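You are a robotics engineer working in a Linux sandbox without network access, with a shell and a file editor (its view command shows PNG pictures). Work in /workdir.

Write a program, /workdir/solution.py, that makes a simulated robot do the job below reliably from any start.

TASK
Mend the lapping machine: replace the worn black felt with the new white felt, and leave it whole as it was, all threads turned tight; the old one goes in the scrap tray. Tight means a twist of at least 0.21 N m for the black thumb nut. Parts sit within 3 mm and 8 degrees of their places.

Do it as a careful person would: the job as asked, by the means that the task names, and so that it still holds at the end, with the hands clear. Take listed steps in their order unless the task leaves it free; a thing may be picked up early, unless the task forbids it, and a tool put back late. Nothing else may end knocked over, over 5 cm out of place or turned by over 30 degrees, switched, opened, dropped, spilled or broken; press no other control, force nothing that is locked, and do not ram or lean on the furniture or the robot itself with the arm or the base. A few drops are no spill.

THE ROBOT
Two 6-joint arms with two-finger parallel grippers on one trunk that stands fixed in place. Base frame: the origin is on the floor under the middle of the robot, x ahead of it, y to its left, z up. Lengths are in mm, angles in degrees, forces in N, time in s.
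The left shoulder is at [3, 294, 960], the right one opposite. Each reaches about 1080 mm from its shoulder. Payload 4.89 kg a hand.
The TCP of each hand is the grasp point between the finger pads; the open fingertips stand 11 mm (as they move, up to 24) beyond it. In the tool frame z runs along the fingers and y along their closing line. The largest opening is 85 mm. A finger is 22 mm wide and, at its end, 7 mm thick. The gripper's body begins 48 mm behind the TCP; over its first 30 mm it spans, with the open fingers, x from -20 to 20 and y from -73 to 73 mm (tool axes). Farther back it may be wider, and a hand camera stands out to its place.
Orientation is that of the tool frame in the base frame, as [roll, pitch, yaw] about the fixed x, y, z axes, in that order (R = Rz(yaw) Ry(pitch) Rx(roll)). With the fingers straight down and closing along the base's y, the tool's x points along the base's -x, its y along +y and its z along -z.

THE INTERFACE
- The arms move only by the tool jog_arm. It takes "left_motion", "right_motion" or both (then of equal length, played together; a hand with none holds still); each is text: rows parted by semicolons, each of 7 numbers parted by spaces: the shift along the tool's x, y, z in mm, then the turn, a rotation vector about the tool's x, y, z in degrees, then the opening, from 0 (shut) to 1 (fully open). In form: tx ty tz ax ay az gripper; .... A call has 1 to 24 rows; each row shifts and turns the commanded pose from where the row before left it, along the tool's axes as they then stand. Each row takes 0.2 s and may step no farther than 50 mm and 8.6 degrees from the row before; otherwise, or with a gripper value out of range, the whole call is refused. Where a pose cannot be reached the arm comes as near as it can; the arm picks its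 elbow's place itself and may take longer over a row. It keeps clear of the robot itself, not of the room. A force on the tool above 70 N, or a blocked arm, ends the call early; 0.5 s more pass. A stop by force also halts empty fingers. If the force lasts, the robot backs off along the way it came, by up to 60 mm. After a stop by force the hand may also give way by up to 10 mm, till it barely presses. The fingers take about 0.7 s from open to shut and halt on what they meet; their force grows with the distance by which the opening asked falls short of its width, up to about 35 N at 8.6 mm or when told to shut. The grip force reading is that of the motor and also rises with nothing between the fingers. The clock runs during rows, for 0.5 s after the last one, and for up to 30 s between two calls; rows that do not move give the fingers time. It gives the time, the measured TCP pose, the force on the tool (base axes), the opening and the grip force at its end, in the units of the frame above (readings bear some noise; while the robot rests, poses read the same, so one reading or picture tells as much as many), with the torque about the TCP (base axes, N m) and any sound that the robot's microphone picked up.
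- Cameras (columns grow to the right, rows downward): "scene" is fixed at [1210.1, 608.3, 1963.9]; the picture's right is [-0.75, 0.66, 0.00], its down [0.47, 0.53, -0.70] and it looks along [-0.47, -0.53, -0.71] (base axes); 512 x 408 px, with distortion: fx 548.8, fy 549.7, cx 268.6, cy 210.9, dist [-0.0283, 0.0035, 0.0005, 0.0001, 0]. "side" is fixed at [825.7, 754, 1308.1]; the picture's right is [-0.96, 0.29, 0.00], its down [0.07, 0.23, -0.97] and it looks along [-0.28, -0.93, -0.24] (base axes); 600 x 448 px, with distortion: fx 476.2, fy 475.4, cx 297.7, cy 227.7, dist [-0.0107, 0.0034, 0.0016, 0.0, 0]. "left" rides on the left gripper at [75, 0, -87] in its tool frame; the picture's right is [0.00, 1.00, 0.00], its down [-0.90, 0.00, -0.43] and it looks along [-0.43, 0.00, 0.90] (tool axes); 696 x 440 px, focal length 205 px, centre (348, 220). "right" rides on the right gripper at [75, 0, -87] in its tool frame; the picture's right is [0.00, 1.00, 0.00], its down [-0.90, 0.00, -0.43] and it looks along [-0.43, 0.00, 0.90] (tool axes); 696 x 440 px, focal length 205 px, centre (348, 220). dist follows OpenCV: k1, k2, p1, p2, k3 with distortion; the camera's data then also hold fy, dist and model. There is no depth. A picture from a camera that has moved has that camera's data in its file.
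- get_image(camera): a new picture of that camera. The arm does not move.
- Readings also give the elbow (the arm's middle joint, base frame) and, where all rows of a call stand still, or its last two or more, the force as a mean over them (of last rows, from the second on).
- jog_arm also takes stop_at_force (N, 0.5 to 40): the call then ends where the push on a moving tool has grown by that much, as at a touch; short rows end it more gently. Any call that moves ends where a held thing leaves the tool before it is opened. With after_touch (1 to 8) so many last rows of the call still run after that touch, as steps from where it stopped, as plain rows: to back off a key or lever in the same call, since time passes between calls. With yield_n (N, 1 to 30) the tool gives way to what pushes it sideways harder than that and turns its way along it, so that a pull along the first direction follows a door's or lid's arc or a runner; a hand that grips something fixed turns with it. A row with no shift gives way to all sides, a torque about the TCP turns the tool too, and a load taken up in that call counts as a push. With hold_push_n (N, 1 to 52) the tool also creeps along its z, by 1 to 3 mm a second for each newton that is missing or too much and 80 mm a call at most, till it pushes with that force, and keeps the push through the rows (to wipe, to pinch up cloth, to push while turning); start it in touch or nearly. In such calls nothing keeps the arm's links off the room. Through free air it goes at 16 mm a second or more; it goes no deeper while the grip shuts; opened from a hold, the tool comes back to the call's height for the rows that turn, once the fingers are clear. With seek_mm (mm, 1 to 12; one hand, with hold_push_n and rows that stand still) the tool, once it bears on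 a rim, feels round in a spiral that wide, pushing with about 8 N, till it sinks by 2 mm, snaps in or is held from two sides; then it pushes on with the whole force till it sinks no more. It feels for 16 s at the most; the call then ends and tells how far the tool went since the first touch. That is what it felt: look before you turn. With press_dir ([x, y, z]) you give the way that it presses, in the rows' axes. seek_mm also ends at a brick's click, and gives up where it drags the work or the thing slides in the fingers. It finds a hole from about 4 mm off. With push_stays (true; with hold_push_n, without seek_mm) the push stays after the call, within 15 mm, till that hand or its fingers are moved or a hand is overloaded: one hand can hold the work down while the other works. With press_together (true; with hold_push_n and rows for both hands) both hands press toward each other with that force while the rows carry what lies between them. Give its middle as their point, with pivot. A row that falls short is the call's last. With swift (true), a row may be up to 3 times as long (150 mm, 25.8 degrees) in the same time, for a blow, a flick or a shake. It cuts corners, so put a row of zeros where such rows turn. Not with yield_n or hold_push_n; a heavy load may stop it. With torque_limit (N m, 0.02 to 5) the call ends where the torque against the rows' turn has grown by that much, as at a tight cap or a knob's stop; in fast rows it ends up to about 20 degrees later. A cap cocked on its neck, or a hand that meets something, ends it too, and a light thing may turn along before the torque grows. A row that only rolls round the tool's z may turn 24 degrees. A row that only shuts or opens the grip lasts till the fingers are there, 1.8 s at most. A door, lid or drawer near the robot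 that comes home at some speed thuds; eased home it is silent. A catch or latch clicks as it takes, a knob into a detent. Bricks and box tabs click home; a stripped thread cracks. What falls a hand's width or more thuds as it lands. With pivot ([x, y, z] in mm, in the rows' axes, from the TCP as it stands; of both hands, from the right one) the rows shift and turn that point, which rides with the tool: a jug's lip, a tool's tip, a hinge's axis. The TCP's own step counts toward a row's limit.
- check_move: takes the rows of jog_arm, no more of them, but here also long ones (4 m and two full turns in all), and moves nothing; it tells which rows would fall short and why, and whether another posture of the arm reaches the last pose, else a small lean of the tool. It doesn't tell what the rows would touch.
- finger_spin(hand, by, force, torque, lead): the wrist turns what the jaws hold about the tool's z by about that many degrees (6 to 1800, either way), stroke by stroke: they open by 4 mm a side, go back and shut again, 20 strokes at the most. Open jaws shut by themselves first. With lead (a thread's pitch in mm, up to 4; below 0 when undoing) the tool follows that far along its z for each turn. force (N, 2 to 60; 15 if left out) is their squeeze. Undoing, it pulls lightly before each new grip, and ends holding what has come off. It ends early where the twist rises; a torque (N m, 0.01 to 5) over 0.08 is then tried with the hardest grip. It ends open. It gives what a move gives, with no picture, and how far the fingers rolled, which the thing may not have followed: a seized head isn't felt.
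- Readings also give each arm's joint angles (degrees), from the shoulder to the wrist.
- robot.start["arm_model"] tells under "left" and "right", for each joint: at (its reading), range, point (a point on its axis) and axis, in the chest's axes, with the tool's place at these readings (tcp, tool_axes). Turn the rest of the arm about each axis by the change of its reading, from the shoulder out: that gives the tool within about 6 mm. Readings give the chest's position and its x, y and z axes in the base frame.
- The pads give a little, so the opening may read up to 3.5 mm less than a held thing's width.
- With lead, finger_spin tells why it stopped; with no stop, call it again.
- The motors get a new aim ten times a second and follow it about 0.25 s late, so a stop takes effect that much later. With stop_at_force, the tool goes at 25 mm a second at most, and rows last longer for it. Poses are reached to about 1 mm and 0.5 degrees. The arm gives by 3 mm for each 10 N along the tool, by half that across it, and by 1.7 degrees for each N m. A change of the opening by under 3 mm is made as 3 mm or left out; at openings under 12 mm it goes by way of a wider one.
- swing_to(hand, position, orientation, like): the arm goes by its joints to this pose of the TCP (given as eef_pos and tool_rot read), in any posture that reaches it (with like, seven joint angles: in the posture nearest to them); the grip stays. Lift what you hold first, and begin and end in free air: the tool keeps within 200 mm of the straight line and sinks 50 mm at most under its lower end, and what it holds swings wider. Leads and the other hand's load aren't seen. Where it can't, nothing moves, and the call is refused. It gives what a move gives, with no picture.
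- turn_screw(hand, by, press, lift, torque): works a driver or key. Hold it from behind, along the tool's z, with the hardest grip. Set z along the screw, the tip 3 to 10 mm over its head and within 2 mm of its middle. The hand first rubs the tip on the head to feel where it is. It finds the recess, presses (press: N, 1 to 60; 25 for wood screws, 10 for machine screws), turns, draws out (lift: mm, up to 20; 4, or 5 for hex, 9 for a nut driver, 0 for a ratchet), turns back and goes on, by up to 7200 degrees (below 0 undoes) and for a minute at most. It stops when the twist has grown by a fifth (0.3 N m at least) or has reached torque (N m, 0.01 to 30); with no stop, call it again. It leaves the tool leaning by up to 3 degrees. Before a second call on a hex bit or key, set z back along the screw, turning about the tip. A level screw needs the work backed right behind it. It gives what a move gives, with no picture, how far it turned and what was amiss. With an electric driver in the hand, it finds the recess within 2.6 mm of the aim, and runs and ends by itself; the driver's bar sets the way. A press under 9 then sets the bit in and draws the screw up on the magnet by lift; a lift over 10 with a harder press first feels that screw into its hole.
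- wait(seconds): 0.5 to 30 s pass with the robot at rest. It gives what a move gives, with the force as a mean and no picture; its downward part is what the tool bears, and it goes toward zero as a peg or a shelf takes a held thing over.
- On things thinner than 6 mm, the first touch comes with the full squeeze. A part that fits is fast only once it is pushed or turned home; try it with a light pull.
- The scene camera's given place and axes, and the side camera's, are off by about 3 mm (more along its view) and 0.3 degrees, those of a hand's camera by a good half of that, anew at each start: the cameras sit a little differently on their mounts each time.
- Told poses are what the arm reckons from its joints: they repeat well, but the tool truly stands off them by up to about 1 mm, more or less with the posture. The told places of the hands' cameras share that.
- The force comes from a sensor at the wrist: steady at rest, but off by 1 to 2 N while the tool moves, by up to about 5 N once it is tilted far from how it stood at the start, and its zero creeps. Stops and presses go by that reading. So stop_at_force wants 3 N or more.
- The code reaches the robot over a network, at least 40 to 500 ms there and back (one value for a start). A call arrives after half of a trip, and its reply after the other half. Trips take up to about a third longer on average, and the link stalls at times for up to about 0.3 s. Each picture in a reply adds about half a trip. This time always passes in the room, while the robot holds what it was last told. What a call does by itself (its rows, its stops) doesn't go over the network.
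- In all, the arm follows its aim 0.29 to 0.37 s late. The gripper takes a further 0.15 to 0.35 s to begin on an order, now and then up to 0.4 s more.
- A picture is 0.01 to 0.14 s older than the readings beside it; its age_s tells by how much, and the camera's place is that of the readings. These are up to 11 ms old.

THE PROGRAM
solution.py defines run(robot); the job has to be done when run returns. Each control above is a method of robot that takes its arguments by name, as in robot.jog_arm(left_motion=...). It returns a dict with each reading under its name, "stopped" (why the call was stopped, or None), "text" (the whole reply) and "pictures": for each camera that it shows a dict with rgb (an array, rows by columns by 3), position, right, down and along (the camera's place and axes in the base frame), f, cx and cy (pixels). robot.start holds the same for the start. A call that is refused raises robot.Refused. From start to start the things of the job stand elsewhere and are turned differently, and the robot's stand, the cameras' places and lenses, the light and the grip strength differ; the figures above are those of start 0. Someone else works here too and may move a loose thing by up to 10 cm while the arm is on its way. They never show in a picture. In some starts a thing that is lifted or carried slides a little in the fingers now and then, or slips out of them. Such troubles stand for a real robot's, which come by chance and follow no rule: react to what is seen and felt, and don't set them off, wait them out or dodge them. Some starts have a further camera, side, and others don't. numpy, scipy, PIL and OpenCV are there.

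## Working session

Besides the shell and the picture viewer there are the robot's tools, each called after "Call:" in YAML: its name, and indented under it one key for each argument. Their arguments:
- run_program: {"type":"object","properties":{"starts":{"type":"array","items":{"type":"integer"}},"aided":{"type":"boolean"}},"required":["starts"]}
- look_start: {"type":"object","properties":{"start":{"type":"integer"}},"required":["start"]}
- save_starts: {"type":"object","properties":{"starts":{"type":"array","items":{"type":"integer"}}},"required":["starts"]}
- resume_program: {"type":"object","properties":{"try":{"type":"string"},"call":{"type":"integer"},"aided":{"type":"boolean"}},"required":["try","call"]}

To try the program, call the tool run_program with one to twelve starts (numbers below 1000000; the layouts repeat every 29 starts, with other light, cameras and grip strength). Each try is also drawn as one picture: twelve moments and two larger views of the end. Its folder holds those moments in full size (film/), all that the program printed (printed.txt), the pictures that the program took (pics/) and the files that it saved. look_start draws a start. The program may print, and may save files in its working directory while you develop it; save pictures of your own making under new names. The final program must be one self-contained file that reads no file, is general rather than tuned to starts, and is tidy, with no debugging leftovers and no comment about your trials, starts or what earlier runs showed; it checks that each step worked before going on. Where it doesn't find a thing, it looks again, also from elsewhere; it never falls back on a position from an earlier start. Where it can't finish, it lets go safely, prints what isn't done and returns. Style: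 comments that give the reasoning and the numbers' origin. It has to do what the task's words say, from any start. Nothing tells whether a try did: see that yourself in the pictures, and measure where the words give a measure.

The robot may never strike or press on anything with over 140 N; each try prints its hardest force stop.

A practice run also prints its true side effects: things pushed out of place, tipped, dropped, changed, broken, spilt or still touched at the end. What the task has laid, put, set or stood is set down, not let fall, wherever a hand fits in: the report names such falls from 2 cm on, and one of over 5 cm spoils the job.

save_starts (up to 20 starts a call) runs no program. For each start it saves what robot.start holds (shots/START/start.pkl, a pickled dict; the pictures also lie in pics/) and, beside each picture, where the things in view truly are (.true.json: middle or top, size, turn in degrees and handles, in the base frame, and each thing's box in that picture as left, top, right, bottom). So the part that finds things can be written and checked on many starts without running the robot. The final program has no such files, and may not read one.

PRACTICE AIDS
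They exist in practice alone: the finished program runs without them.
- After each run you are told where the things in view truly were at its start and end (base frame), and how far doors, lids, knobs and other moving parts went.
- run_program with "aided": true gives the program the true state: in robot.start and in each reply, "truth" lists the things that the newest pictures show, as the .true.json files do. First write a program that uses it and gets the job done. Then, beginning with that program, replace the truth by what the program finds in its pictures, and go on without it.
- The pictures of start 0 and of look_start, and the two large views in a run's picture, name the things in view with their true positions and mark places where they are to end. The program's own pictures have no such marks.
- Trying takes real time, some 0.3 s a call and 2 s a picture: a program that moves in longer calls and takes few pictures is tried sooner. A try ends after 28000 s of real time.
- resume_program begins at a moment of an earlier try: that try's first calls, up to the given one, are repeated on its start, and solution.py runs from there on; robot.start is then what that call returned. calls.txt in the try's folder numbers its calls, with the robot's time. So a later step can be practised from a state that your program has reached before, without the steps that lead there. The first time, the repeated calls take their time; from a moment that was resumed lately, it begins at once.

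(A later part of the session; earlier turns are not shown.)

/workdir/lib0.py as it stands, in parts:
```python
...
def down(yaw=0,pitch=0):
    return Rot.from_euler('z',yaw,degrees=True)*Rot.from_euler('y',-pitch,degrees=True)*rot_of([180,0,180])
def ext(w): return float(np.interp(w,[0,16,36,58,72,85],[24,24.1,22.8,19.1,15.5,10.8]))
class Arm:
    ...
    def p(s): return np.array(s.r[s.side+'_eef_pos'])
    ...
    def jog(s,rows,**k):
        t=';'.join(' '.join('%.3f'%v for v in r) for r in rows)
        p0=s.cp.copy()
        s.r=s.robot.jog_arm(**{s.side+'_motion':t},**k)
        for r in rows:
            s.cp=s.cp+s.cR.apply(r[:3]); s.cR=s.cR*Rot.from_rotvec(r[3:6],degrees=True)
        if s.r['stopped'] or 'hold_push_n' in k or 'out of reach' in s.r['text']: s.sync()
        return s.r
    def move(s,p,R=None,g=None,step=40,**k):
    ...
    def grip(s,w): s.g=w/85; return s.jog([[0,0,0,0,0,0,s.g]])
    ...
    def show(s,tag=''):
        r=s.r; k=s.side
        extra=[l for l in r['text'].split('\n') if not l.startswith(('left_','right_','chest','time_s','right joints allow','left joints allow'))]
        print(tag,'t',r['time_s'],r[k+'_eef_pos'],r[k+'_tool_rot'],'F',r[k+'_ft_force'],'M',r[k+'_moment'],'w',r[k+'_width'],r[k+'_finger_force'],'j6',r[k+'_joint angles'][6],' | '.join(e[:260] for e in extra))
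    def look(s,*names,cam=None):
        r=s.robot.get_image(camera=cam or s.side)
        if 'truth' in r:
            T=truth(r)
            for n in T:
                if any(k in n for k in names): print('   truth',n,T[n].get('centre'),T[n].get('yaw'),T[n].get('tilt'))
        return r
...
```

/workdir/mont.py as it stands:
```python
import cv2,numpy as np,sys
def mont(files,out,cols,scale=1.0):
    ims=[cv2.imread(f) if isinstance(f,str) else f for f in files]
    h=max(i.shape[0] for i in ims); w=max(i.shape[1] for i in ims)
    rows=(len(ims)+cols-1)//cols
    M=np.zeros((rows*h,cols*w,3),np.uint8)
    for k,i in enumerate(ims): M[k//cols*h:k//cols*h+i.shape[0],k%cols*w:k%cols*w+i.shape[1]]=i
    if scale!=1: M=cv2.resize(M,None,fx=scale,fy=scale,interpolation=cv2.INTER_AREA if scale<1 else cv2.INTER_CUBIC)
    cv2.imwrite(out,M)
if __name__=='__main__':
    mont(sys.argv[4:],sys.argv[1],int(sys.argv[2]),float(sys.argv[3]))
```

Call:
resume_program:
  try: "004_start8"
  call: 48
  aided: true

```text
start 8: the program ran to its end; ended at 217 s after 22 calls; force stops 0; side effects: none; picture: runs/005_start8/film.png
truly, at the start (base frame, mm): lapping machine middle [739.0, -130.0, 1022.0], turned -90.0 degrees; white felt middle [676.0, -2.0, 947.0], turned -73.0 degrees; brass spacer middle [739.0, -130.0, 1044.0], turned -90.0 degrees; yellow cotton mop middle [739.0, -130.0, 1059.0], turned -90.0 degrees; clamp flange middle [739.0, -130.0, 1071.0], turned -90.0 degrees; black thumb nut middle [739.0, -130.0, 1083.0], turned -90.0 degrees; red spindle cap middle [739.0, -130.0, 1104.0], turned -90.0 degrees; worn black felt middle [739.0, -130.0, 1029.0], turned -90.0 degrees; scrap tray top [692.0, 172.0, 944.0], turned -71.0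 degrees
truly, at the end (base frame, mm): lapping machine middle [739.0, -130.0, 1022.0], turned -90.0 degrees; white felt middle [676.0, -2.0, 947.0], turned -73.0 degrees; brass spacer middle [739.0, -130.0, 1044.0], turned -90.0 degrees; yellow cotton mop middle [739.0, -130.0, 1059.0], turned -90.0 degrees; clamp flange middle [739.0, -130.0, 1071.0], turned -90.0 degrees; black thumb nut middle [739.0, -130.0, 1089.0], turned 74.0 degrees; red spindle cap middle [601.0, -200.0, 948.0], turned -90.0 degrees; worn black felt middle [739.0, -130.0, 1029.0], turned -90.0 degrees; scrap tray top [692.0, 172.0, 944.0], turned -71.0 degrees; bench scale tare button middle [834.0, 10.0, 959.0], slid to -0.0 (shut 0.0, open 2.0); polishing cloth middle [908.0, -147.0, 941.0], its own corners [[808.0, -43.0, 941.0], [802.0, -241.0, 941.0], [1001.0, -247.0, 941.0], [1007.0, -50.0, 941.0]], 100% lying open; bench scale middle [920.0, 65.0, 949.0], turned -90.0 degrees; scrap tray middle [692.0, 172.0, 952.0], turned -71.0 degrees; order card middle [1075.0, -100.0, 941.0], its own corners [[1037.0, -152.0, 940.0], [1113.0, -152.0, 940.0], [1113.0, -48.0, 940.0], [1037.0, -48.0, 940.0]], 100% lying open; ink pad middle [885.0, 213.0, 948.0], turned -90.0 degrees
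truly, parts that move: bench scale tare button slides from 0 (shut) to 2 (open) mm: -0 at the start, -0 to -0 on the way, -0 at the end
set t 68.3 [601.4, -199.8, 966.9] [-180.0, 0.3, 180.0] F [-0.3, 0.0, 1.6] M [0.0, -0.04, 0.01] w 16.0 32.0 j6 8.9 stopped in row 6 (right hand): the force on the tool changed by as much as was asked; the commanded pose now lies on the row's line, as far along as the tool got
   truth red spindle cap [601.0, -200.0, 948.0] -90.0 0
   truth black thumb nut [739.0, -130.0, 1083.0] -90.0 0
at nut t 76.0 [738.6, -130.2, 1101.1] [-180.0, 0.3, -180.0] F [-0.1, -0.1, 0.7] M [0.04, -0.02, 0.01] w 50.2 0.1 j6 12.7 
   truth black thumb nut [739.0, -130.0, 1083.0] -90.0 0
grip t 78.5 [738.7, -130.5, 1101.1] [180.0, 0.4, 180.0] F [0.2, -2.5, 0.9] M [-0.11, -0.04, 0.0] w 30.0 31.3 j6 12.7 
turn t 79.5 [738.7, -130.5, 1101.1] [-179.9, 0.4, -176.1] F [0.6, -1.0, 0.9] M [0.14, 0.03, -0.09] w 30.0 31.8 j6 8.8 
turn t 80.5 [738.7, -130.5, 1101.1] [-179.9, 0.4, -172.1] F [0.4, 0.0, 0.6] M [-0.05, 0.03, -0.08] w 30.0 31.6 j6 4.8 
turn t 81.5 [738.7, -130.5, 1101.1] [-179.9, 0.4, -168.2] F [-0.2, 1.0, 0.4] M [-0.12, -0.03, -0.05] w 30.0 31.9 j6 0.9 
turn t 82.5 [738.7, -130.5, 1101.1] [-179.9, 0.4, -164.2] F [0.0, 0.2, 1.0] M [-0.02, 0.0, -0.05] w 30.0 32.1 j6 -3.1 
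turn t 84.2 [738.6, -130.4, 1101.4] [-180.0, 0.2, -84.1] F [-0.1, 0.3, 1.2] M [-0.02, 0.02, -0.02] w 30.0 31.8 j6 -83.3 
   truth black thumb nut [739.0, -130.0, 1084.0] 6.0 0
spin t 148.9 [738.9, -130.2, 1105.3] [-179.9, 0.8, -84.2] F [-0.1, -0.2, -0.4] M [0.03, -0.03, 0.0] w 44.8 0.1 j6 -83.4 fingers rolled: -720.0 | strokes: 5
   truth black thumb nut [739.0, -130.0, 1086.0] 5.0 0
spin t 216.5 [739.1, -130.5, 1107.7] [179.8, 0.2, -14.4] F [-0.2, 0.1, 0.3] M [0.0, -0.04, 0.0] w 44.8 0.0 j6 -152.9 fingers rolled: -790.0 | strokes: 5
   truth black thumb nut [739.0, -130.0, 1089.0] 74.0 0
```

```bash
cd /workdir; tail -3 runs/005_start8/calls.txt; cat lib0.py > solution.py; cat >> solution.py <<'E'
def run(robot):
    m=[739,-130]
    a=Arm(robot,'right')
    def roll(by,g,lead=0,**k):
        n=int(np.ceil(abs(by)/23.5)); a.g=g
        a.jog([[0,0,lead*by/360/n,0,0,by/n,g]]*n,**k)
    j6=lambda: a.r['right_joint angles'][6]
    a.move([739,-130.3,a.cp[2]],down(165))
    for i in range(20):
        roll(160-j6(),42/85)
        a.grip(0); a.show('g')
        roll(-320,0,1.25); a.show('r')
        a.move(a.cp+[0,0,2]); a.show('   pull')
        if a.r['right_ft_force'][2]>-2: break
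        a.move(a.cp-[0,0,2])
        a.grip(42)
    a.look('nut')
    a.move(a.cp+[0,0,30]); a.show('up'); a.look('nut')
E
```

```text
68 149.0 s get_image
69 216.5 s finger_spin
70 216.6 s get_image
```

Call:
resume_program:
  try: "005_start8"
  call: 70
  aided: true

```text
start 8: the program ran to its end; ended at 242 s after 14 calls; force stops 0; side effects: lm nut is still touched; picture: runs/006_start8/film.png
truly, at the start (base frame, mm): lapping machine middle [739.0, -130.0, 1022.0], turned -90.0 degrees; white felt middle [676.0, -2.0, 947.0], turned -73.0 degrees; brass spacer middle [739.0, -130.0, 1044.0], turned -90.0 degrees; yellow cotton mop middle [739.0, -130.0, 1059.0], turned -90.0 degrees; clamp flange middle [739.0, -130.0, 1071.0], turned -90.0 degrees; black thumb nut middle [739.0, -130.0, 1083.0], turned -90.0 degrees; red spindle cap middle [739.0, -130.0, 1104.0], turned -90.0 degrees; worn black felt middle [739.0, -130.0, 1029.0], turned -90.0 degrees; scrap tray top [692.0, 172.0, 944.0], turned -71.0 degrees
truly, at the end (base frame, mm): lapping machine middle [739.0, -130.0, 1022.0], turned -90.0 degrees; white felt middle [676.0, -2.0, 947.0], turned -73.0 degrees; brass spacer middle [739.0, -130.0, 1044.0], turned -90.0 degrees; yellow cotton mop middle [739.0, -130.0, 1059.0], turned -90.0 degrees; clamp flange middle [739.0, -130.0, 1071.0], turned -90.0 degrees; black thumb nut middle [739.0, -130.0, 1123.0], turned -5.0 degrees; red spindle cap middle [601.0, -200.0, 948.0], turned -90.0 degrees; worn black felt middle [739.0, -130.0, 1029.0], turned -90.0 degrees; scrap tray top [692.0, 172.0, 944.0], turned -71.0 degrees; bench scale tare button middle [834.0, 10.0, 959.0], slid to -0.0 (shut 0.0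, open 2.0); polishing cloth middle [908.0, -147.0, 941.0], its own corners [[808.0, -43.0, 941.0], [802.0, -241.0, 941.0], [1001.0, -247.0, 941.0], [1007.0, -50.0, 941.0]], 100% lying open; bench scale middle [920.0, 65.0, 949.0], turned -90.0 degrees; scrap tray middle [692.0, 172.0, 952.0], turned -71.0 degrees; order card middle [1075.0, -100.0, 941.0], its own corners [[1037.0, -152.0, 940.0], [1113.0, -152.0, 940.0], [1113.0, -48.0, 940.0], [1037.0, -48.0, 940.0]], 100% lying open; ink pad middle [885.0, 213.0, 948.0], turned -90.0 degrees
truly, parts that move: bench scale tare button slides from 0 (shut) to 2 (open) mm: -0 at the start, -0 to -0 on the way, -0 at the end
g t 223.7 [739.0, -130.4, 1107.5] [-179.8, 0.1, 32.6] F [-0.1, 0.4, 0.8] M [-0.1, -0.05, 0.0] w 30.0 32.0 j6 160.0 
r t 227.4 [738.8, -130.6, 1108.7] [-179.9, 0.0, -7.5] F [-0.1, 0.2, 0.0] M [0.0, -0.04, -0.02] w 30.0 31.6 j6 -159.9 
   pull t 228.4 [738.8, -130.6, 1108.8] [-179.9, 0.0, -7.5] F [-0.7, 0.3, -5.4] M [-0.03, -0.06, 0.0] w 30.0 31.2 j6 -159.9 
g t 236.1 [738.8, -130.5, 1109.0] [180.0, 0.1, 32.6] F [0.0, 0.5, 0.2] M [-0.08, -0.03, 0.0] w 30.0 31.9 j6 160.1 
r t 239.7 [739.2, -130.5, 1110.4] [-180.0, 0.1, -7.2] F [-0.1, 0.3, 0.6] M [-0.04, -0.02, 0.01] w 30.0 31.5 j6 -160.1 
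   pull t 240.7 [739.0, -130.3, 1112.1] [179.9, 0.2, -7.2] F [0.2, 0.5, -0.6] M [-0.06, 0.02, 0.0] w 30.0 31.5 j6 -160.1 
   truth black thumb nut [739.0, -130.0, 1093.0] -5.0 0
up t 241.9 [738.8, -130.4, 1142.1] [179.9, 0.2, -7.2] F [-0.3, 0.3, -0.2] M [-0.03, -0.05, 0.0] w 30.0 31.5 j6 -160.1 
   truth black thumb nut [739.0, -130.0, 1123.0] -5.0 0
```

```bash
cd /workdir; cat lib0.py > solution.py; cat >> solution.py <<'E'
def run(robot):
    m=np.array([739,-130.3])
    a=Arm(robot,'right')
    a.move([*m,1150],down(0)); a.look('nut')
    def put(xy,z,w):
        a.move([*xy,1150]); a.move([*xy,z+8]); a.move([*xy,z-8],step=2,stop_at_force=3); a.show('set')
        a.grip(min(85,w+20)); a.look(); a.move([*xy,z+40]); a.look(); a.move([*xy,1150])
    def take(tip,w,name):
        a.move([*m,1150],g=min(1,(w+24)/85)); a.look(name)
        a.move([*m,tip+ext(w)]); a.look(name); a.grip(0); a.show('grip '+name)
        a.move([*m,1110+ext(w)],step=10); a.show('lift'); a.look(name); a.move([*m,1150]); a.look(name)
    put([600,-140],942+ext(30),30)
    take(1067.5,36,'flange'); put([600,-80],941.5+ext(36),36)
    take(1054,58,'mop'); put([580,20],942+ext(58),58)
    take(1040,24,'spacer'); put([600,110],944+ext(24),24)
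    a.move([*m,1150],g=1); a.look('black felt')
    R=down(0,30); z=R.apply([0,0,1])
    G=np.array([*m,1029])
    tcp=G-z*(ext(58)-4)
    a.move(tcp+[0,0,90],R); a.look('black felt'); a.move(tcp,step=10,stop_at_force=8); a.show('at felt'); a.look('black felt'); a.look(cam='side')
    a.grip(0); a.show('grip'); a.look('black felt')
    a.move(tcp+[0,0,95],step=10); a.show('lift'); a.look('black felt')
E
```

```text
(no output)
```

Call:
resume_program:
  try: "006_start8"
  call: 84
  aided: true

```text
start 8: the program ran to its end; ended at 330 s after 72 calls; force stops 0; side effects: lm worn is still touched; picture: runs/007_start8/film.png
truly, at the start (base frame, mm): lapping machine middle [739.0, -130.0, 1022.0], turned -90.0 degrees; white felt middle [676.0, -2.0, 947.0], turned -73.0 degrees; brass spacer middle [739.0, -130.0, 1044.0], turned -90.0 degrees; yellow cotton mop middle [739.0, -130.0, 1059.0], turned -90.0 degrees; clamp flange middle [739.0, -130.0, 1071.0], turned -90.0 degrees; black thumb nut middle [739.0, -130.0, 1083.0], turned -90.0 degrees; red spindle cap middle [739.0, -130.0, 1104.0], turned -90.0 degrees; worn black felt middle [739.0, -130.0, 1029.0], turned -90.0 degrees; scrap tray top [692.0, 172.0, 944.0], turned -71.0 degrees
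truly, at the end (base frame, mm): lapping machine middle [739.0, -130.0, 1022.0], turned -90.0 degrees; white felt middle [676.0, -2.0, 947.0], turned -73.0 degrees; brass spacer middle [601.0, 110.0, 948.0], turned -90.0 degrees; yellow cotton mop middle [580.0, 20.0, 947.0], turned -90.0 degrees; clamp flange middle [601.0, -80.0, 945.0], turned -90.0 degrees; black thumb nut middle [600.0, -139.0, 947.0], turned -178.0 degrees; red spindle cap middle [601.0, -200.0, 948.0], turned -90.0 degrees; worn black felt middle [739.0, -131.0, 1124.0], turned -91.0 degrees; scrap tray top [692.0, 172.0, 944.0], turned -71.0 degrees; bench scale tare button middle [834.0, 10.0, 959.0], slid to -0.0 (shut 0.0, open 2.0); polishing cloth middle [908.0, -147.0, 941.0], its own corners [[808.0, -43.0, 941.0], [802.0, -241.0, 941.0], [1001.0, -247.0, 941.0], [1007.0, -50.0, 941.0]], 100% lying open; bench scale middle [920.0, 65.0, 949.0], turned -90.0 degrees; scrap tray middle [692.0, 172.0, 952.0], turned -71.0 degrees; order card middle [1075.0, -100.0, 941.0], its own corners [[1037.0, -152.0, 940.0], [1113.0, -152.0, 940.0], [1113.0, -48.0, 940.0], [1037.0, -48.0, 940.0]], 100% lying open; ink pad middle [885.0, 213.0, 948.0], turned -90.0 degrees
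truly, parts that move: bench scale tare button slides from 0 (shut) to 2 (open) mm: -0 at the start, -0 to -0 on the way, -0 at the end
0, -130.0, 1113.0] -90.0 0
   truth clamp flange [738.0, -131.0, 1130.0] -90.0 0
set t 271.1 [600.7, -80.0, 965.1] [179.8, 0.1, -179.9] F [0.1, 0.4, 1.4] M [-0.03, -0.03, 0.02] w 36.1 31.7 j6 19.9 stopped in row 7 (right hand): the force on the tool changed by as much as was asked; the commanded pose now lies on the row's line, as far along as the tool got
   truth yellow cotton mop [739.0, -130.0, 1059.0] -90.0 0
   truth yellow cotton mop [739.0, -130.0, 1059.0] -90.0 0
grip mop t 281.4 [738.3, -131.0, 1073.0] [179.8, 0.1, -179.9] F [-0.2, 0.3, 0.7] M [-0.03, -0.04, 0.02] w 58.1 31.7 j6 12.5 
lift t 283.4 [738.3, -130.8, 1128.5] [179.8, 0.1, -179.9] F [-0.2, -0.1, -0.2] M [0.01, -0.03, 0.0] w 58.1 32.0 j6 12.5 
   truth yellow cotton mop [739.0, -131.0, 1115.0] -90.0 1
   truth yellow cotton mop [739.0, -131.0, 1135.0] -90.0 1
set t 290.5 [579.8, 19.8, 961.3] [179.8, 0.1, -179.9] F [-0.4, 0.1, 1.5] M [0.01, -0.1, 0.01] w 58.1 31.7 j6 28.8 stopped in row 6 (right hand): the force on the tool changed by as much as was asked; the commanded pose now lies on the row's line, as far along as the tool got
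   truth brass spacer [739.0, -130.0, 1044.0] -90.0 0
   truth brass spacer [739.0, -130.0, 1044.0] -90.0 0
grip spacer t 301.0 [738.4, -130.9, 1063.7] [179.8, 0.1, -179.9] F [-0.1, 0.3, 0.7] M [-0.05, -0.03, 0.0] w 23.9 31.6 j6 12.5 
lift t 303.2 [738.2, -130.7, 1133.0] [179.8, 0.1, -179.9] F [-0.1, 0.5, -0.9] M [-0.06, -0.02, 0.0] w 23.9 31.7 j6 12.5 
   truth brass spacer [739.0, -131.0, 1113.0] -90.0 0
   truth brass spacer [739.0, -131.0, 1130.0] -90.0 0
set t 310.7 [600.4, 110.4, 967.6] [179.8, 0.1, -179.9] F [0.1, 0.1, 1.3] M [0.0, -0.03, 0.01] w 23.9 31.1 j6 34.2 stopped in row 7 (right hand): the force on the tool changed by as much as was asked; the commanded pose now lies on the row's line, as far along as the tool got
   truth worn black felt [739.0, -130.0, 1029.0] -90.0 0
   truth worn black felt [739.0, -130.0, 1029.0] -90.0 0
at felt t 323.9 [730.2, -131.7, 1041.8] [-179.8, 30.1, 179.9] F [0.4, 0.1, 0.9] M [0.01, 0.12, 0.05] w 84.7 0.0 j6 13.5 
   truth worn black felt [739.0, -130.0, 1029.0] -90.0 0
grip t 326.6 [730.2, -130.8, 1042.1] [180.0, 30.2, 179.8] F [0.0, 0.4, 1.0] M [0.02, 0.05, 0.04] w 58.1 31.8 j6 13.5 
   truth worn black felt [739.0, -131.0, 1029.0] -91.0 1
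lift t 329.6 [730.4, -131.2, 1136.4] [180.0, 30.1, 179.9] F [0.1, 0.0, -0.1] M [0.02, 0.03, 0.03] w 58.1 31.9 j6 13.5 
   truth worn black felt [739.0, -131.0, 1124.0] -91.0 1
```

```bash
cd /workdir; ls runs/007_start8/pics/*.png | wc -l; ls runs/007_start8/pics/ | grep png | tr '\n' ' '; python3 - <<'E'
import cv2,glob
from mont import mont
fs=sorted(glob.glob('runs/007_start8/pics/*right.png'))[1:]
print(len(fs))
mont([cv2.rotate(cv2.imread(f)[140:350,268:428],cv2.ROTATE_180) for f in fs],'v/m1.png',7,1.75)
E
```

```text
28
106_right.png 108_right.png 114_right.png 116_right.png 119_right.png 121_right.png 124_right.png 126_right.png 132_right.png 134_right.png 137_right.png 139_right.png 143_right.png 145_right.png 150_right.png 152_right.png 155_right.png 158_right.png 161_right.png 163_right.png 168_right.png 170_right.png 174_right.png 176_right.png 178_right.png 179_side.png 181_right.png 183_right.png 26
```

View /workdir/v/m1.png

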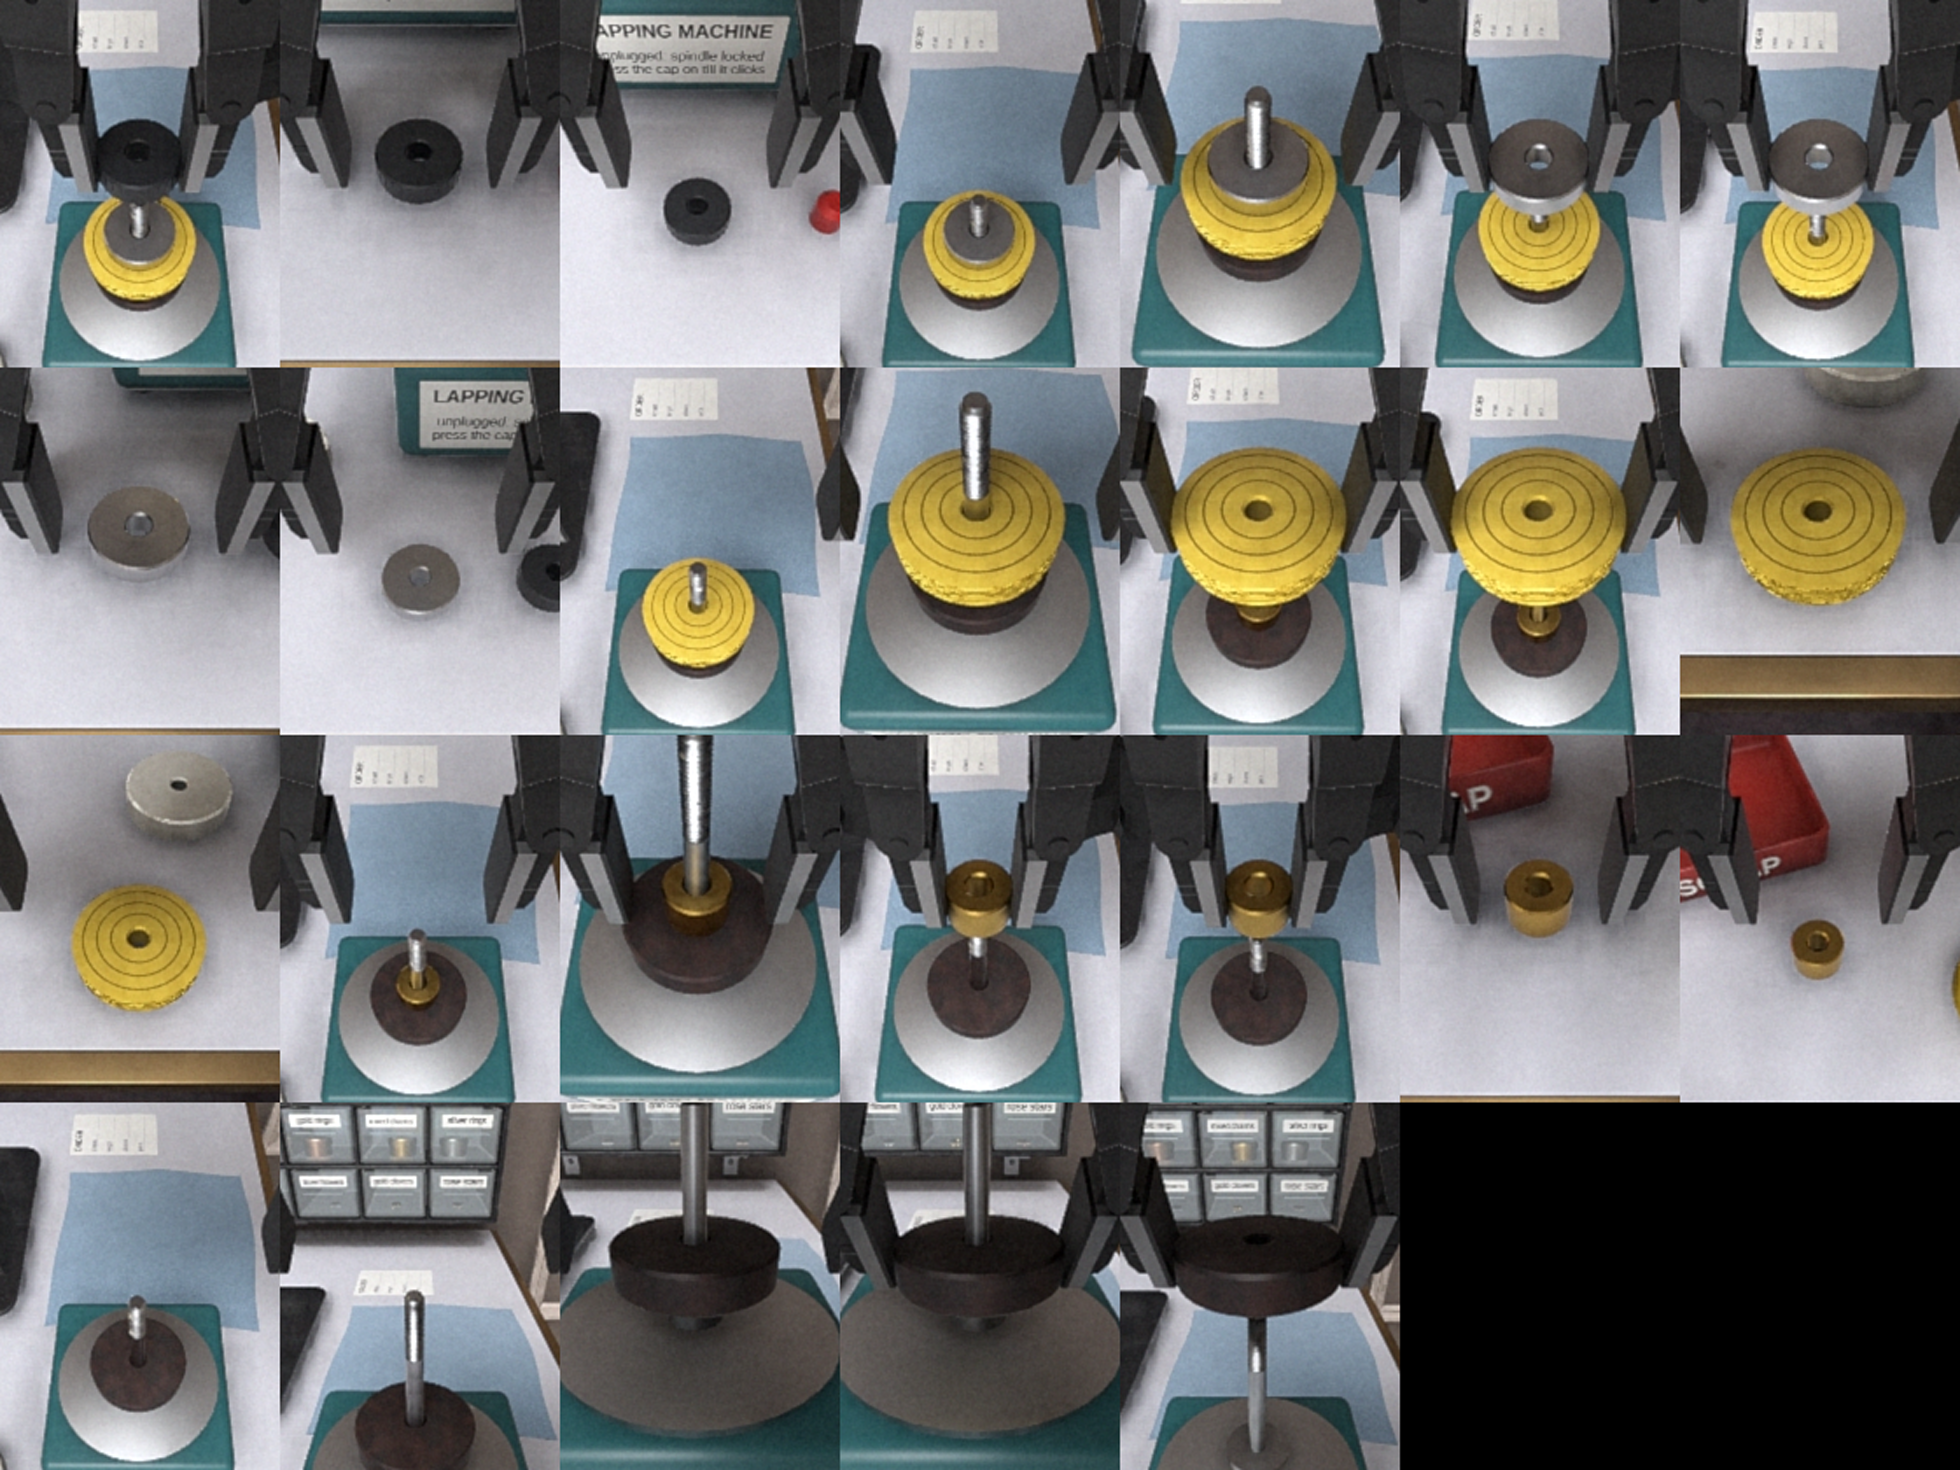

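```bash
cd /workdir; tail -1 runs/007_start8/calls.txt; cat lib0.py > solution.py; cat >> solution.py <<'E'
def run(robot):
    m=np.array([739,-130.3])
    a=Arm(robot,'right')
    R=down(0,30); z=R.apply([0,0,1]); off=-z*(ext(58)-4)
    a.move(np.array([692,172,1100])+off,R); a.move(np.array([692,172,960])+off,R); a.move(np.array([692,172,940])+off,step=2,stop_at_force=3); a.show('tray')
    a.grip(70); a.look('black felt'); a.move(np.array([692,172,1050])+off,g=70/85); a.look('black felt')
    F=np.array([676,-2,947.])
    a.move(F+off+[0,0,100],g=1); a.look('white'); a.move(F+off+[0,0,5]); a.move(F+off+[0,0,-5],step=2,stop_at_force=3); a.show('at white')
    a.move(a.cp+[0,0,1]); a.grip(0); a.show('grip'); hz=a.p[2]-940; a.look('white')
    a.move(F+off+[0,0,190]); a.move([*(m+off[:2]),1110+hz]); a.look('white')
    a.move([*(m+off[:2]),1015+hz],step=5,stop_at_force=4); a.show('on'); a.look('white')
    a.grip(85); a.move([*(m+off[:2]),1130]); a.look('white'); a.move([*m,1150],down())
    def back(xy,tip,w,name,err,seat):
        a.move([*xy,1150],g=min(1,(w+24)/85)); a.move([*xy,940+tip+ext(w)]); a.grip(0); h=a.p[2]-940
        a.move([*xy,1150]); a.move([*(m+err),1110+h]); a.look(name)
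        a.move([*(m+err),seat+h-5],step=5,stop_at_force=4); a.show('on %s bottom %.1f'%(name,a.p[2]-h))
        if a.p[2]-h>1090:
            a.jog([[0]*7]*2,hold_push_n=8,seek_mm=5); a.show('seek bottom %.1f'%(a.p[2]-h)); a.look(name)
            a.move([*a.cp[:2],seat+h-5],step=5,stop_at_force=4); a.show('on %s bottom %.1f'%(name,a.p[2]-h))
        a.look(name)
        if name!='nut': a.grip(min(85,w+24)); a.move([*m,1150])
    back([601,110],4,24,'spacer',[1.5,0],1036)
    back([580,20],2,58,'mop',[3,0],1052)
    back([601,-80],1.5,36,'flange',[0,2.2],1066)
    back([600,-139],2,30,'nut',[0,0],1076)
E
```

```text
156 329.8 s get_image
```

Call:
resume_program:
  try: "007_start8"
  call: 156
  aided: true

```text
start 8: the program ran to its end; ended at 437 s after 70 calls; force stops 0; side effects: lm nut is still touched; picture: runs/008_start8/film.png
truly, at the start (base frame, mm): lapping machine middle [739.0, -130.0, 1022.0], turned -90.0 degrees; white felt middle [676.0, -2.0, 947.0], turned -73.0 degrees; brass spacer middle [739.0, -130.0, 1044.0], turned -90.0 degrees; yellow cotton mop middle [739.0, -130.0, 1059.0], turned -90.0 degrees; clamp flange middle [739.0, -130.0, 1071.0], turned -90.0 degrees; black thumb nut middle [739.0, -130.0, 1083.0], turned -90.0 degrees; red spindle cap middle [739.0, -130.0, 1104.0], turned -90.0 degrees; worn black felt middle [739.0, -130.0, 1029.0], turned -90.0 degrees; scrap tray top [692.0, 172.0, 944.0], turned -71.0 degrees
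truly, at the end (base frame, mm): lapping machine middle [739.0, -130.0, 1022.0], turned -90.0 degrees; white felt middle [739.0, -131.0, 1029.0], turned -69.0 degrees; brass spacer middle [739.0, -130.0, 1044.0], turned -90.0 degrees; yellow cotton mop middle [739.0, -131.0, 1059.0], turned -97.0 degrees; clamp flange middle [739.0, -130.0, 1071.0], turned -90.0 degrees; black thumb nut middle [739.0, -130.0, 1091.0], turned -178.0 degrees; red spindle cap middle [601.0, -200.0, 948.0], turned -90.0 degrees; worn black felt middle [693.0, 172.0, 951.0], turned -91.0 degrees; scrap tray top [692.0, 172.0, 944.0], turned -71.0 degrees; bench scale tare button middle [834.0, 10.0, 959.0], slid to -0.0 (shut 0.0, open 2.0); polishing cloth middle [908.0, -147.0, 941.0], its own corners [[808.0, -43.0, 941.0], [802.0, -241.0, 941.0], [1001.0, -247.0, 941.0], [1007.0, -50.0, 941.0]], 100% lying open; bench scale middle [920.0, 65.0, 949.0], turned -90.0 degrees; scrap tray middle [692.0, 172.0, 952.0], turned -71.0 degrees; order card middle [1075.0, -100.0, 941.0], its own corners [[1037.0, -152.0, 940.0], [1113.0, -152.0, 940.0], [1113.0, -48.0, 940.0], [1037.0, -48.0, 940.0]], 100% lying open; ink pad middle [885.0, 213.0, 948.0], turned -90.0 degrees
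truly, parts that move: bench scale tare button slides from 0 (shut) to 2 (open) mm: -0 at the start, -0 to -0 on the way, -0 at the end
30.5, 1125.0] [-179.8, -0.2, 179.9] F [-0.3, 0.0, 1.4] M [0.01, 0.01, 0.01] w 57.8 30.8 j6 12.7 stopped in row 4 (right hand): the force on the tool changed by as much as was asked; the commanded pose now lies on the row's line, as far along as the tool got
seek bottom 1051.3 t 403.2 [739.3, -130.5, 1072.4] [-179.9, 0.0, 179.9] F [0.4, 0.1, 1.7] M [-0.01, -0.04, 0.0] w 57.8 30.5 j6 12.7 the right tool went since the first touch: [-3.0, -0.2, -52.5] | stopped in row 2 (right hand): it sank and bears again, or is held from two sides; the commanded pose is now the measured one
   truth yellow cotton mop [739.0, -131.0, 1059.0] -97.0 0
on mop bottom 1051.3 t 404.5 [739.2, -130.5, 1072.4] [-179.9, 0.1, 179.9] F [0.0, 0.3, 1.8] M [-0.05, -0.03, 0.01] w 57.8 30.3 j6 12.7 stopped in row 1 (right hand): the force on the tool changed by as much as was asked; the commanded pose now lies on the row's line, as far along as the tool got
   truth yellow cotton mop [739.0, -131.0, 1059.0] -97.0 0
   truth clamp flange [739.0, -129.0, 1115.0] -90.0 0
on flange bottom 1104.3 t 417.2 [739.5, -128.5, 1129.0] [-179.9, 0.1, 179.9] F [-0.1, 0.0, -0.1] M [-0.01, -0.02, -0.01] w 36.1 31.9 j6 12.9 stopped in row 4 (right hand): the force on the tool changed by as much as was asked; the commanded pose now lies on the row's line, as far along as the tool got
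seek bottom 1065.8 t 421.8 [739.5, -129.9, 1090.5] [-179.9, 0.2, 179.9] F [-0.2, 0.1, 0.7] M [-0.04, -0.06, 0.01] w 36.1 31.5 j6 12.8 the right tool went since the first touch: [-0.1, -0.5, -37.0] | stopped in row 2 (right hand): it sank and bears again, or is held from two sides; the commanded pose is now the measured one
   truth clamp flange [739.0, -130.0, 1071.0] -90.0 0
on flange bottom 1065.8 t 423.1 [739.5, -129.9, 1090.5] [-179.9, 0.2, 179.9] F [-0.2, 0.3, 1.0] M [-0.05, -0.04, 0.01] w 36.1 31.3 j6 12.8 stopped in row 1 (right hand): the force on the tool changed by as much as was asked; the commanded pose now lies on the row's line, as far along as the tool got
   truth clamp flange [739.0, -130.0, 1071.0] -90.0 0
   truth black thumb nut [739.0, -131.0, 1117.0] -178.0 0
on nut bottom 1083.3 t 437.0 [739.0, -130.4, 1108.6] [-179.9, 0.3, 179.9] F [-0.5, -0.2, 1.4] M [0.02, -0.1, 0.01] w 30.0 32.0 j6 12.8 stopped in row 8 (right hand): the force on the tool changed by as much as was asked; the commanded pose now lies on the row's line, as far along as the tool got
   truth black thumb nut [739.0, -130.0, 1091.0] -178.0 0
```

```bash
cd /workdir; head -16 runs/008_start8/printed.txt | cut -c1-190; tail -1 runs/008_start8/calls.txt; cat lib0.py > solution.py; cat >> solution.py <<'E'
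def run(robot):
    m=np.array([739,-130.3])
    a=Arm(robot,'right')
    def roll(by,g,lead=0,step=23.5,**k):
        n=int(np.ceil(abs(by)/step)); a.g=g
        a.jog([[0,0,lead*by/360/n,0,0,by/n,g]]*n,**k)
    j6=lambda: a.r['right_joint angles'][6]
    a.jog([[0,0,1.0,0,0,0,0]]); a.show('press')
    roll(-160-j6(),0); a.show('back')
    for i in range(10):
        roll(320,0,1.25,torque_limit=0.1); a.show('r')
        if a.r['stopped']: break
        a.grip(42)
        roll(-160-j6(),42/85)
        a.grip(0)
    a.look('nut')
    for i in range(12):
        roll(4,0); a.show('t')
        if a.r['right_moment'][2]>0.3: break
    a.look('nut')
E
```

```text
tray t 336.1 [685.1, 171.6, 966.2] [179.8, 29.8, 179.7] F [0.4, 0.3, 1.5] M [-0.07, 0.09, 0.03] w 58.1 31.5 j6 35.9 stopped in row 7 (right hand): the force on the tool changed by as much as
   truth worn black felt [693.0, 172.0, 951.0] -91.0 0
   truth worn black felt [693.0, 172.0, 951.0] -91.0 0
   truth white felt [676.0, -2.0, 947.0] -73.0 0
at white t 344.6 [668.6, -1.3, 955.6] [179.8, 29.8, 179.7] F [-0.1, 0.1, 0.8] M [0.0, 0.04, 0.06] w 84.7 0.1 j6 25.5 
grip t 348.0 [667.7, -1.3, 962.4] [-180.0, 30.3, 179.7] F [-2.4, 0.0, 11.5] M [-0.07, 0.06, 0.04] w 57.8 31.6 j6 25.6 
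   truth white felt [676.0, -1.0, 947.0] -73.0 0
   truth white felt [741.0, -130.0, 1119.0] -73.0 0
on t 353.2 [731.2, -129.7, 1125.1] [-180.0, 29.9, 179.8] F [-1.6, -0.5, 1.2] M [-0.01, 0.1, 0.03] w 57.8 31.1 j6 13.6 stopped in row 4 (right hand): the force on the tool changed by as much 
   truth white felt [740.0, -130.0, 1110.0] -73.0 0
   truth white felt [739.0, -131.0, 1029.0] -69.0 0
   truth brass spacer [741.0, -130.0, 1119.0] -90.0 0
on spacer bottom 1104.2 t 369.2 [740.6, -130.1, 1132.3] [179.9, -0.2, 179.9] F [-0.2, 0.2, -0.3] M [-0.03, -0.04, -0.01] w 23.9 31.3 j6 12.7 stopped in row 4 (right hand): the force on the t
seek bottom 1035.8 t 377.9 [739.1, -130.4, 1063.9] [-179.8, -0.2, 179.9] F [-0.3, 0.2, 1.0] M [-0.06, -0.04, 0.01] w 23.9 32.2 j6 12.8 the right tool went since the first touch: [-0.5, -0.1,
   truth brass spacer [739.0, -130.0, 1044.0] -90.0 0
on spacer bottom 1035.8 t 379.3 [739.1, -130.4, 1063.9] [-179.8, -0.2, 179.9] F [-0.1, 0.4, 0.9] M [-0.06, -0.04, 0.0] w 23.9 32.2 j6 12.8 stopped in row 1 (right hand): the force on the too
226 437.1 s get_image
```

Call:
resume_program:
  try: "008_start8"
  call: 226
  aided: true

```text
start 8: the program ran to its end; ended at 459 s after 17 calls; force stops 0; side effects: lm nut is still touched; picture: runs/009_start8/film.png
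truly, at the start (base frame, mm): lapping machine middle [739.0, -130.0, 1022.0], turned -90.0 degrees; white felt middle [676.0, -2.0, 947.0], turned -73.0 degrees; brass spacer middle [739.0, -130.0, 1044.0], turned -90.0 degrees; yellow cotton mop middle [739.0, -130.0, 1059.0], turned -90.0 degrees; clamp flange middle [739.0, -130.0, 1071.0], turned -90.0 degrees; black thumb nut middle [739.0, -130.0, 1083.0], turned -90.0 degrees; red spindle cap middle [739.0, -130.0, 1104.0], turned -90.0 degrees; worn black felt middle [739.0, -130.0, 1029.0], turned -90.0 degrees; scrap tray top [692.0, 172.0, 944.0], turned -71.0 degrees
truly, at the end (base frame, mm): lapping machine middle [742.0, -130.0, 1024.0], turned -91.0 degrees; white felt middle [743.0, -130.0, 1031.0], turned -69.0 degrees; brass spacer middle [743.0, -130.0, 1046.0], turned -100.0 degrees; yellow cotton mop middle [743.0, -130.0, 1061.0], turned -91.0 degrees; clamp flange middle [744.0, -130.0, 1073.0], turned -91.0 degrees; black thumb nut middle [734.0, -125.0, 1112.0], turned 115.0 degrees; red spindle cap middle [601.0, -200.0, 948.0], turned -90.0 degrees; worn black felt middle [693.0, 172.0, 951.0], turned -91.0 degrees; scrap tray top [692.0, 172.0, 944.0], turned -71.0 degrees; bench scale tare button middle [834.0, 10.0, 959.0], slid to -0.0 (shut 0.0, open 2.0); polishing cloth middle [908.0, -147.0, 941.0], its own corners [[808.0, -43.0, 941.0], [802.0, -241.0, 941.0], [1001.0, -247.0, 941.0], [1007.0, -50.0, 941.0]], 100% lying open; bench scale middle [920.0, 65.0, 949.0], turned -90.0 degrees; scrap tray middle [692.0, 172.0, 952.0], turned -71.0 degrees; order card middle [1075.0, -100.0, 941.0], its own corners [[1037.0, -152.0, 940.0], [1113.0, -152.0, 940.0], [1113.0,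 -48.0, 940.0], [1037.0, -48.0, 940.0]], 100% lying open; ink pad middle [885.0, 213.0, 948.0], turned -90.0 degrees
truly, parts that move: bench scale tare button slides from 0 (shut) to 2 (open) mm: -0 at the start, -0 to -0 on the way, -0 at the end
press t 440.9 [742.6, -131.5, 1128.2] [179.8, 1.7, 179.9] F [-0.3, -0.1, 3.2] M [0.02, -0.08, 0.01] w 30.0 31.7 j6 12.6 
back t 443.4 [742.5, -131.2, 1127.1] [-179.5, -1.6, -7.6] F [-0.5, 0.2, -0.1] M [-0.01, -0.07, 0.02] w 30.0 31.5 j6 -159.8 
r t 446.3 [737.6, -137.7, 1127.0] [-179.5, 0.9, 160.4] F [-8.0, -8.7, -1.8] M [-0.26, 0.23, 0.11] w 30.0 32.2 j6 32.1 stopped in row 10 (right hand): the torque grew by the amount asked; the commanded pose is now the measured one
   truth black thumb nut [730.0, -135.0, 1111.0] 163.0 1
t t 447.5 [737.3, -138.2, 1127.3] [-179.5, 0.9, 156.7] F [-8.8, -9.2, -1.2] M [-0.18, 0.25, 0.08] w 30.0 31.4 j6 35.7 
t t 448.5 [737.1, -138.6, 1127.5] [-179.6, 0.9, 152.8] F [-9.7, -8.9, -0.3] M [-0.17, 0.21, 0.08] w 30.0 31.2 j6 39.5 
t t 449.5 [737.1, -137.9, 1127.6] [-179.5, 1.1, 148.7] F [-10.0, -9.2, 0.5] M [-0.18, 0.23, 0.06] w 30.0 31.7 j6 43.8 
t t 450.5 [737.1, -137.6, 1127.7] [-179.5, 1.0, 144.6] F [-10.2, -9.0, 0.5] M [-0.19, 0.22, 0.06] w 30.0 31.4 j6 47.9 
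t t 451.6 [736.9, -137.2, 1127.8] [180.0, 0.8, 140.5] F [-10.3, -5.9, 0.8] M [-0.1, 0.19, 0.06] w 30.0 31.6 j6 51.9 
t t 452.6 [736.9, -136.4, 1128.0] [-179.8, 1.1, 136.5] F [-10.1, -5.0, 0.3] M [-0.06, 0.19, 0.06] w 30.0 31.3 j6 56.1 
t t 453.6 [736.2, -136.1, 1127.8] [179.8, 0.8, 132.6] F [-10.2, -4.2, 0.6] M [-0.04, 0.2, 0.06] w 30.0 32.0 j6 59.9 
t t 454.6 [736.6, -135.7, 1127.9] [179.8, 0.9, 128.7] F [-10.1, -2.9, 0.8] M [-0.02, 0.19, 0.06] w 30.0 32.1 j6 63.8 
t t 455.6 [736.7, -134.1, 1127.9] [179.6, 0.7, 124.9] F [-10.0, 0.9, 0.3] M [0.06, 0.18, 0.08] w 30.0 31.8 j6 67.7 
t t 456.6 [736.3, -133.7, 1127.7] [179.4, 0.6, 120.7] F [-10.2, 1.8, 0.7] M [0.11, 0.18, 0.08] w 30.0 32.0 j6 71.8 
t t 457.6 [736.3, -133.2, 1127.8] [179.5, 0.6, 116.6] F [-9.7, 3.3, 0.6] M [0.17, 0.22, 0.08] w 30.0 31.7 j6 76.0 
t t 458.8 [736.4, -132.5, 1127.7] [179.3, 0.4, 112.7] F [-10.1, 3.6, 0.6] M [0.16, 0.18, 0.09] w 30.0 32.1 j6 79.8 
   truth black thumb nut [734.0, -125.0, 1112.0] 115.0 1
```

```bash
cd /workdir; sed -n '150,160p;215,230p' runs/008_start8/calls.txt | tr '\n' ';'; echo; sed -n '150,160p;215,230p' runs/009_start8/calls.txt| tr '\n' ';'; echo; diff <(head -226 runs/008_start8/calls.txt) <(head -226 runs/009_start8/calls.txt) | head -8; head -3 runs/009_start8/printed.txt | cut -c1-200; ls runs/009_start8/pics
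```

```text
150 323.9 s jog_arm;151 324.0 s get_image;152 324.2 s get_image;153 326.6 s jog_arm;154 326.7 s get_image;155 329.6 s jog_arm;156 329.8 s get_image;157 332.5 s jog_arm;158 334.1 s jog_arm;159 336.1 s jog_arm;160 337.6 s jog_arm;215 423.1 s jog_arm;216 423.2 s get_image;217 424.7 s jog_arm;218 425.9 s jog_arm;219 427.6 s jog_arm;220 429.4 s jog_arm;221 431.0 s jog_arm;222 432.8 s jog_arm;223 434.6 s jog_arm;224 434.7 s get_image;225 437.0 s jog_arm;226 437.1 s get_image;
150 323.9 s jog_arm;151 324.0 s get_image;152 324.2 s get_image;153 326.6 s jog_arm;154 326.7 s get_image;155 329.6 s jog_arm;156 329.8 s get_image;157 332.5 s jog_arm;158 334.1 s jog_arm;159 336.1 s jog_arm;160 337.6 s jog_arm;215 426.0 s jog_arm;216 426.2 s get_image;217 427.7 s jog_arm;218 428.9 s jog_arm;219 430.5 s jog_arm;220 432.3 s jog_arm;221 434.6 s jog_arm;222 436.5 s jog_arm;223 438.1 s jog_arm;224 438.2 s get_image;225 439.6 s jog_arm;226 439.8 s get_image;227 440.9 s jog_arm;228 443.4 s jog_arm;229 446.3 s jog_arm;230 446.4 s get_image;
187,226c187,226
< 187 377.9 s jog_arm
< 188 378.1 s get_image
< 189 379.3 s jog_arm
< 190 379.4 s get_image
< 191 380.9 s jog_arm
< 192 382.3 s jog_arm
< 193 384.4 s jog_arm
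press t 440.9 [742.6, -131.5, 1128.2] [179.8, 1.7, 179.9] F [-0.3, -0.1, 3.2] M [0.02, -0.08, 0.01] w 30.0 31.7 j6 12.6 
back t 443.4 [742.5, -131.2, 1127.1] [-179.5, -1.6, -7.6] F [-0.5, 0.2, -0.1] M [-0.01, -0.07, 0.02] w 30.0 31.5 j6 -159.8 
r t 446.3 [737.6, -137.7, 1127.0] [-179.5, 0.9, 160.4] F [-8.0, -8.7, -1.8] M [-0.26, 0.23, 0.11] w 30.0 32.2 j6 32.1 stopped in row 10 (right hand): the torque grew by the amount asked; the commanded
262_right.json
262_right.png
266_right.json
266_right.png
280_right.json
280_right.png
```

```bash
cd /workdir; cat lib0.py > solution.py; cat >> solution.py <<'E'
def run(robot):
    m=np.array([739,-130.3])
    a=Arm(robot,'right'); a.show('start')
    def roll(by,g,lead=0,step=23.5,**k):
        n=int(np.ceil(abs(by)/step)); a.g=g
        a.jog([[0,0,lead*by/360/n,0,0,by/n,g]]*n,**k)
    j6=lambda: a.r['right_joint angles'][6]
    a.move([*m,1140],down(172.6)); a.move([*m,1100],step=5,stop_at_force=4); a.show('on')
    if a.p[2]>1120: return
    a.jog([[0,0,1.0,0,0,0,0]]); a.show('press')
    for i in range(10):
        roll(320,0,1.25,torque_limit=0.1); a.show('r')
        if a.r['stopped']: break
        a.grip(42)
        roll(-160-j6(),42/85)
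        a.grip(0)
    a.look('nut')
    for i in range(14):
        roll(4,0); a.show('t')
        if a.r['right_moment'][2]>0.32: break
    a.look('nut')
    a.grip(50); a.show('open'); a.move([*m,1150]); a.move([601,-200,1150],down()); a.move([601,-200,942+ext(16)]); a.grip(0); h=a.p[2]-940
    a.move([601,-200,1150]); a.move([*m,1110+h]); a.move([*m,1090+h],step=3,stop_at_force=4); a.show('cap bottom %.1f'%(a.p[2]-h))
    for i in range(10):
        a.jog([[0,0,1.0,0,0,0,0]]); a.show('press %.1f'%(a.p[2]-h))
        if a.r['right_ft_force'][2]>22: break
    a.grip(40); a.move([*m,1150]); a.look('cap','nut')
E
```

```text
(no output)
```

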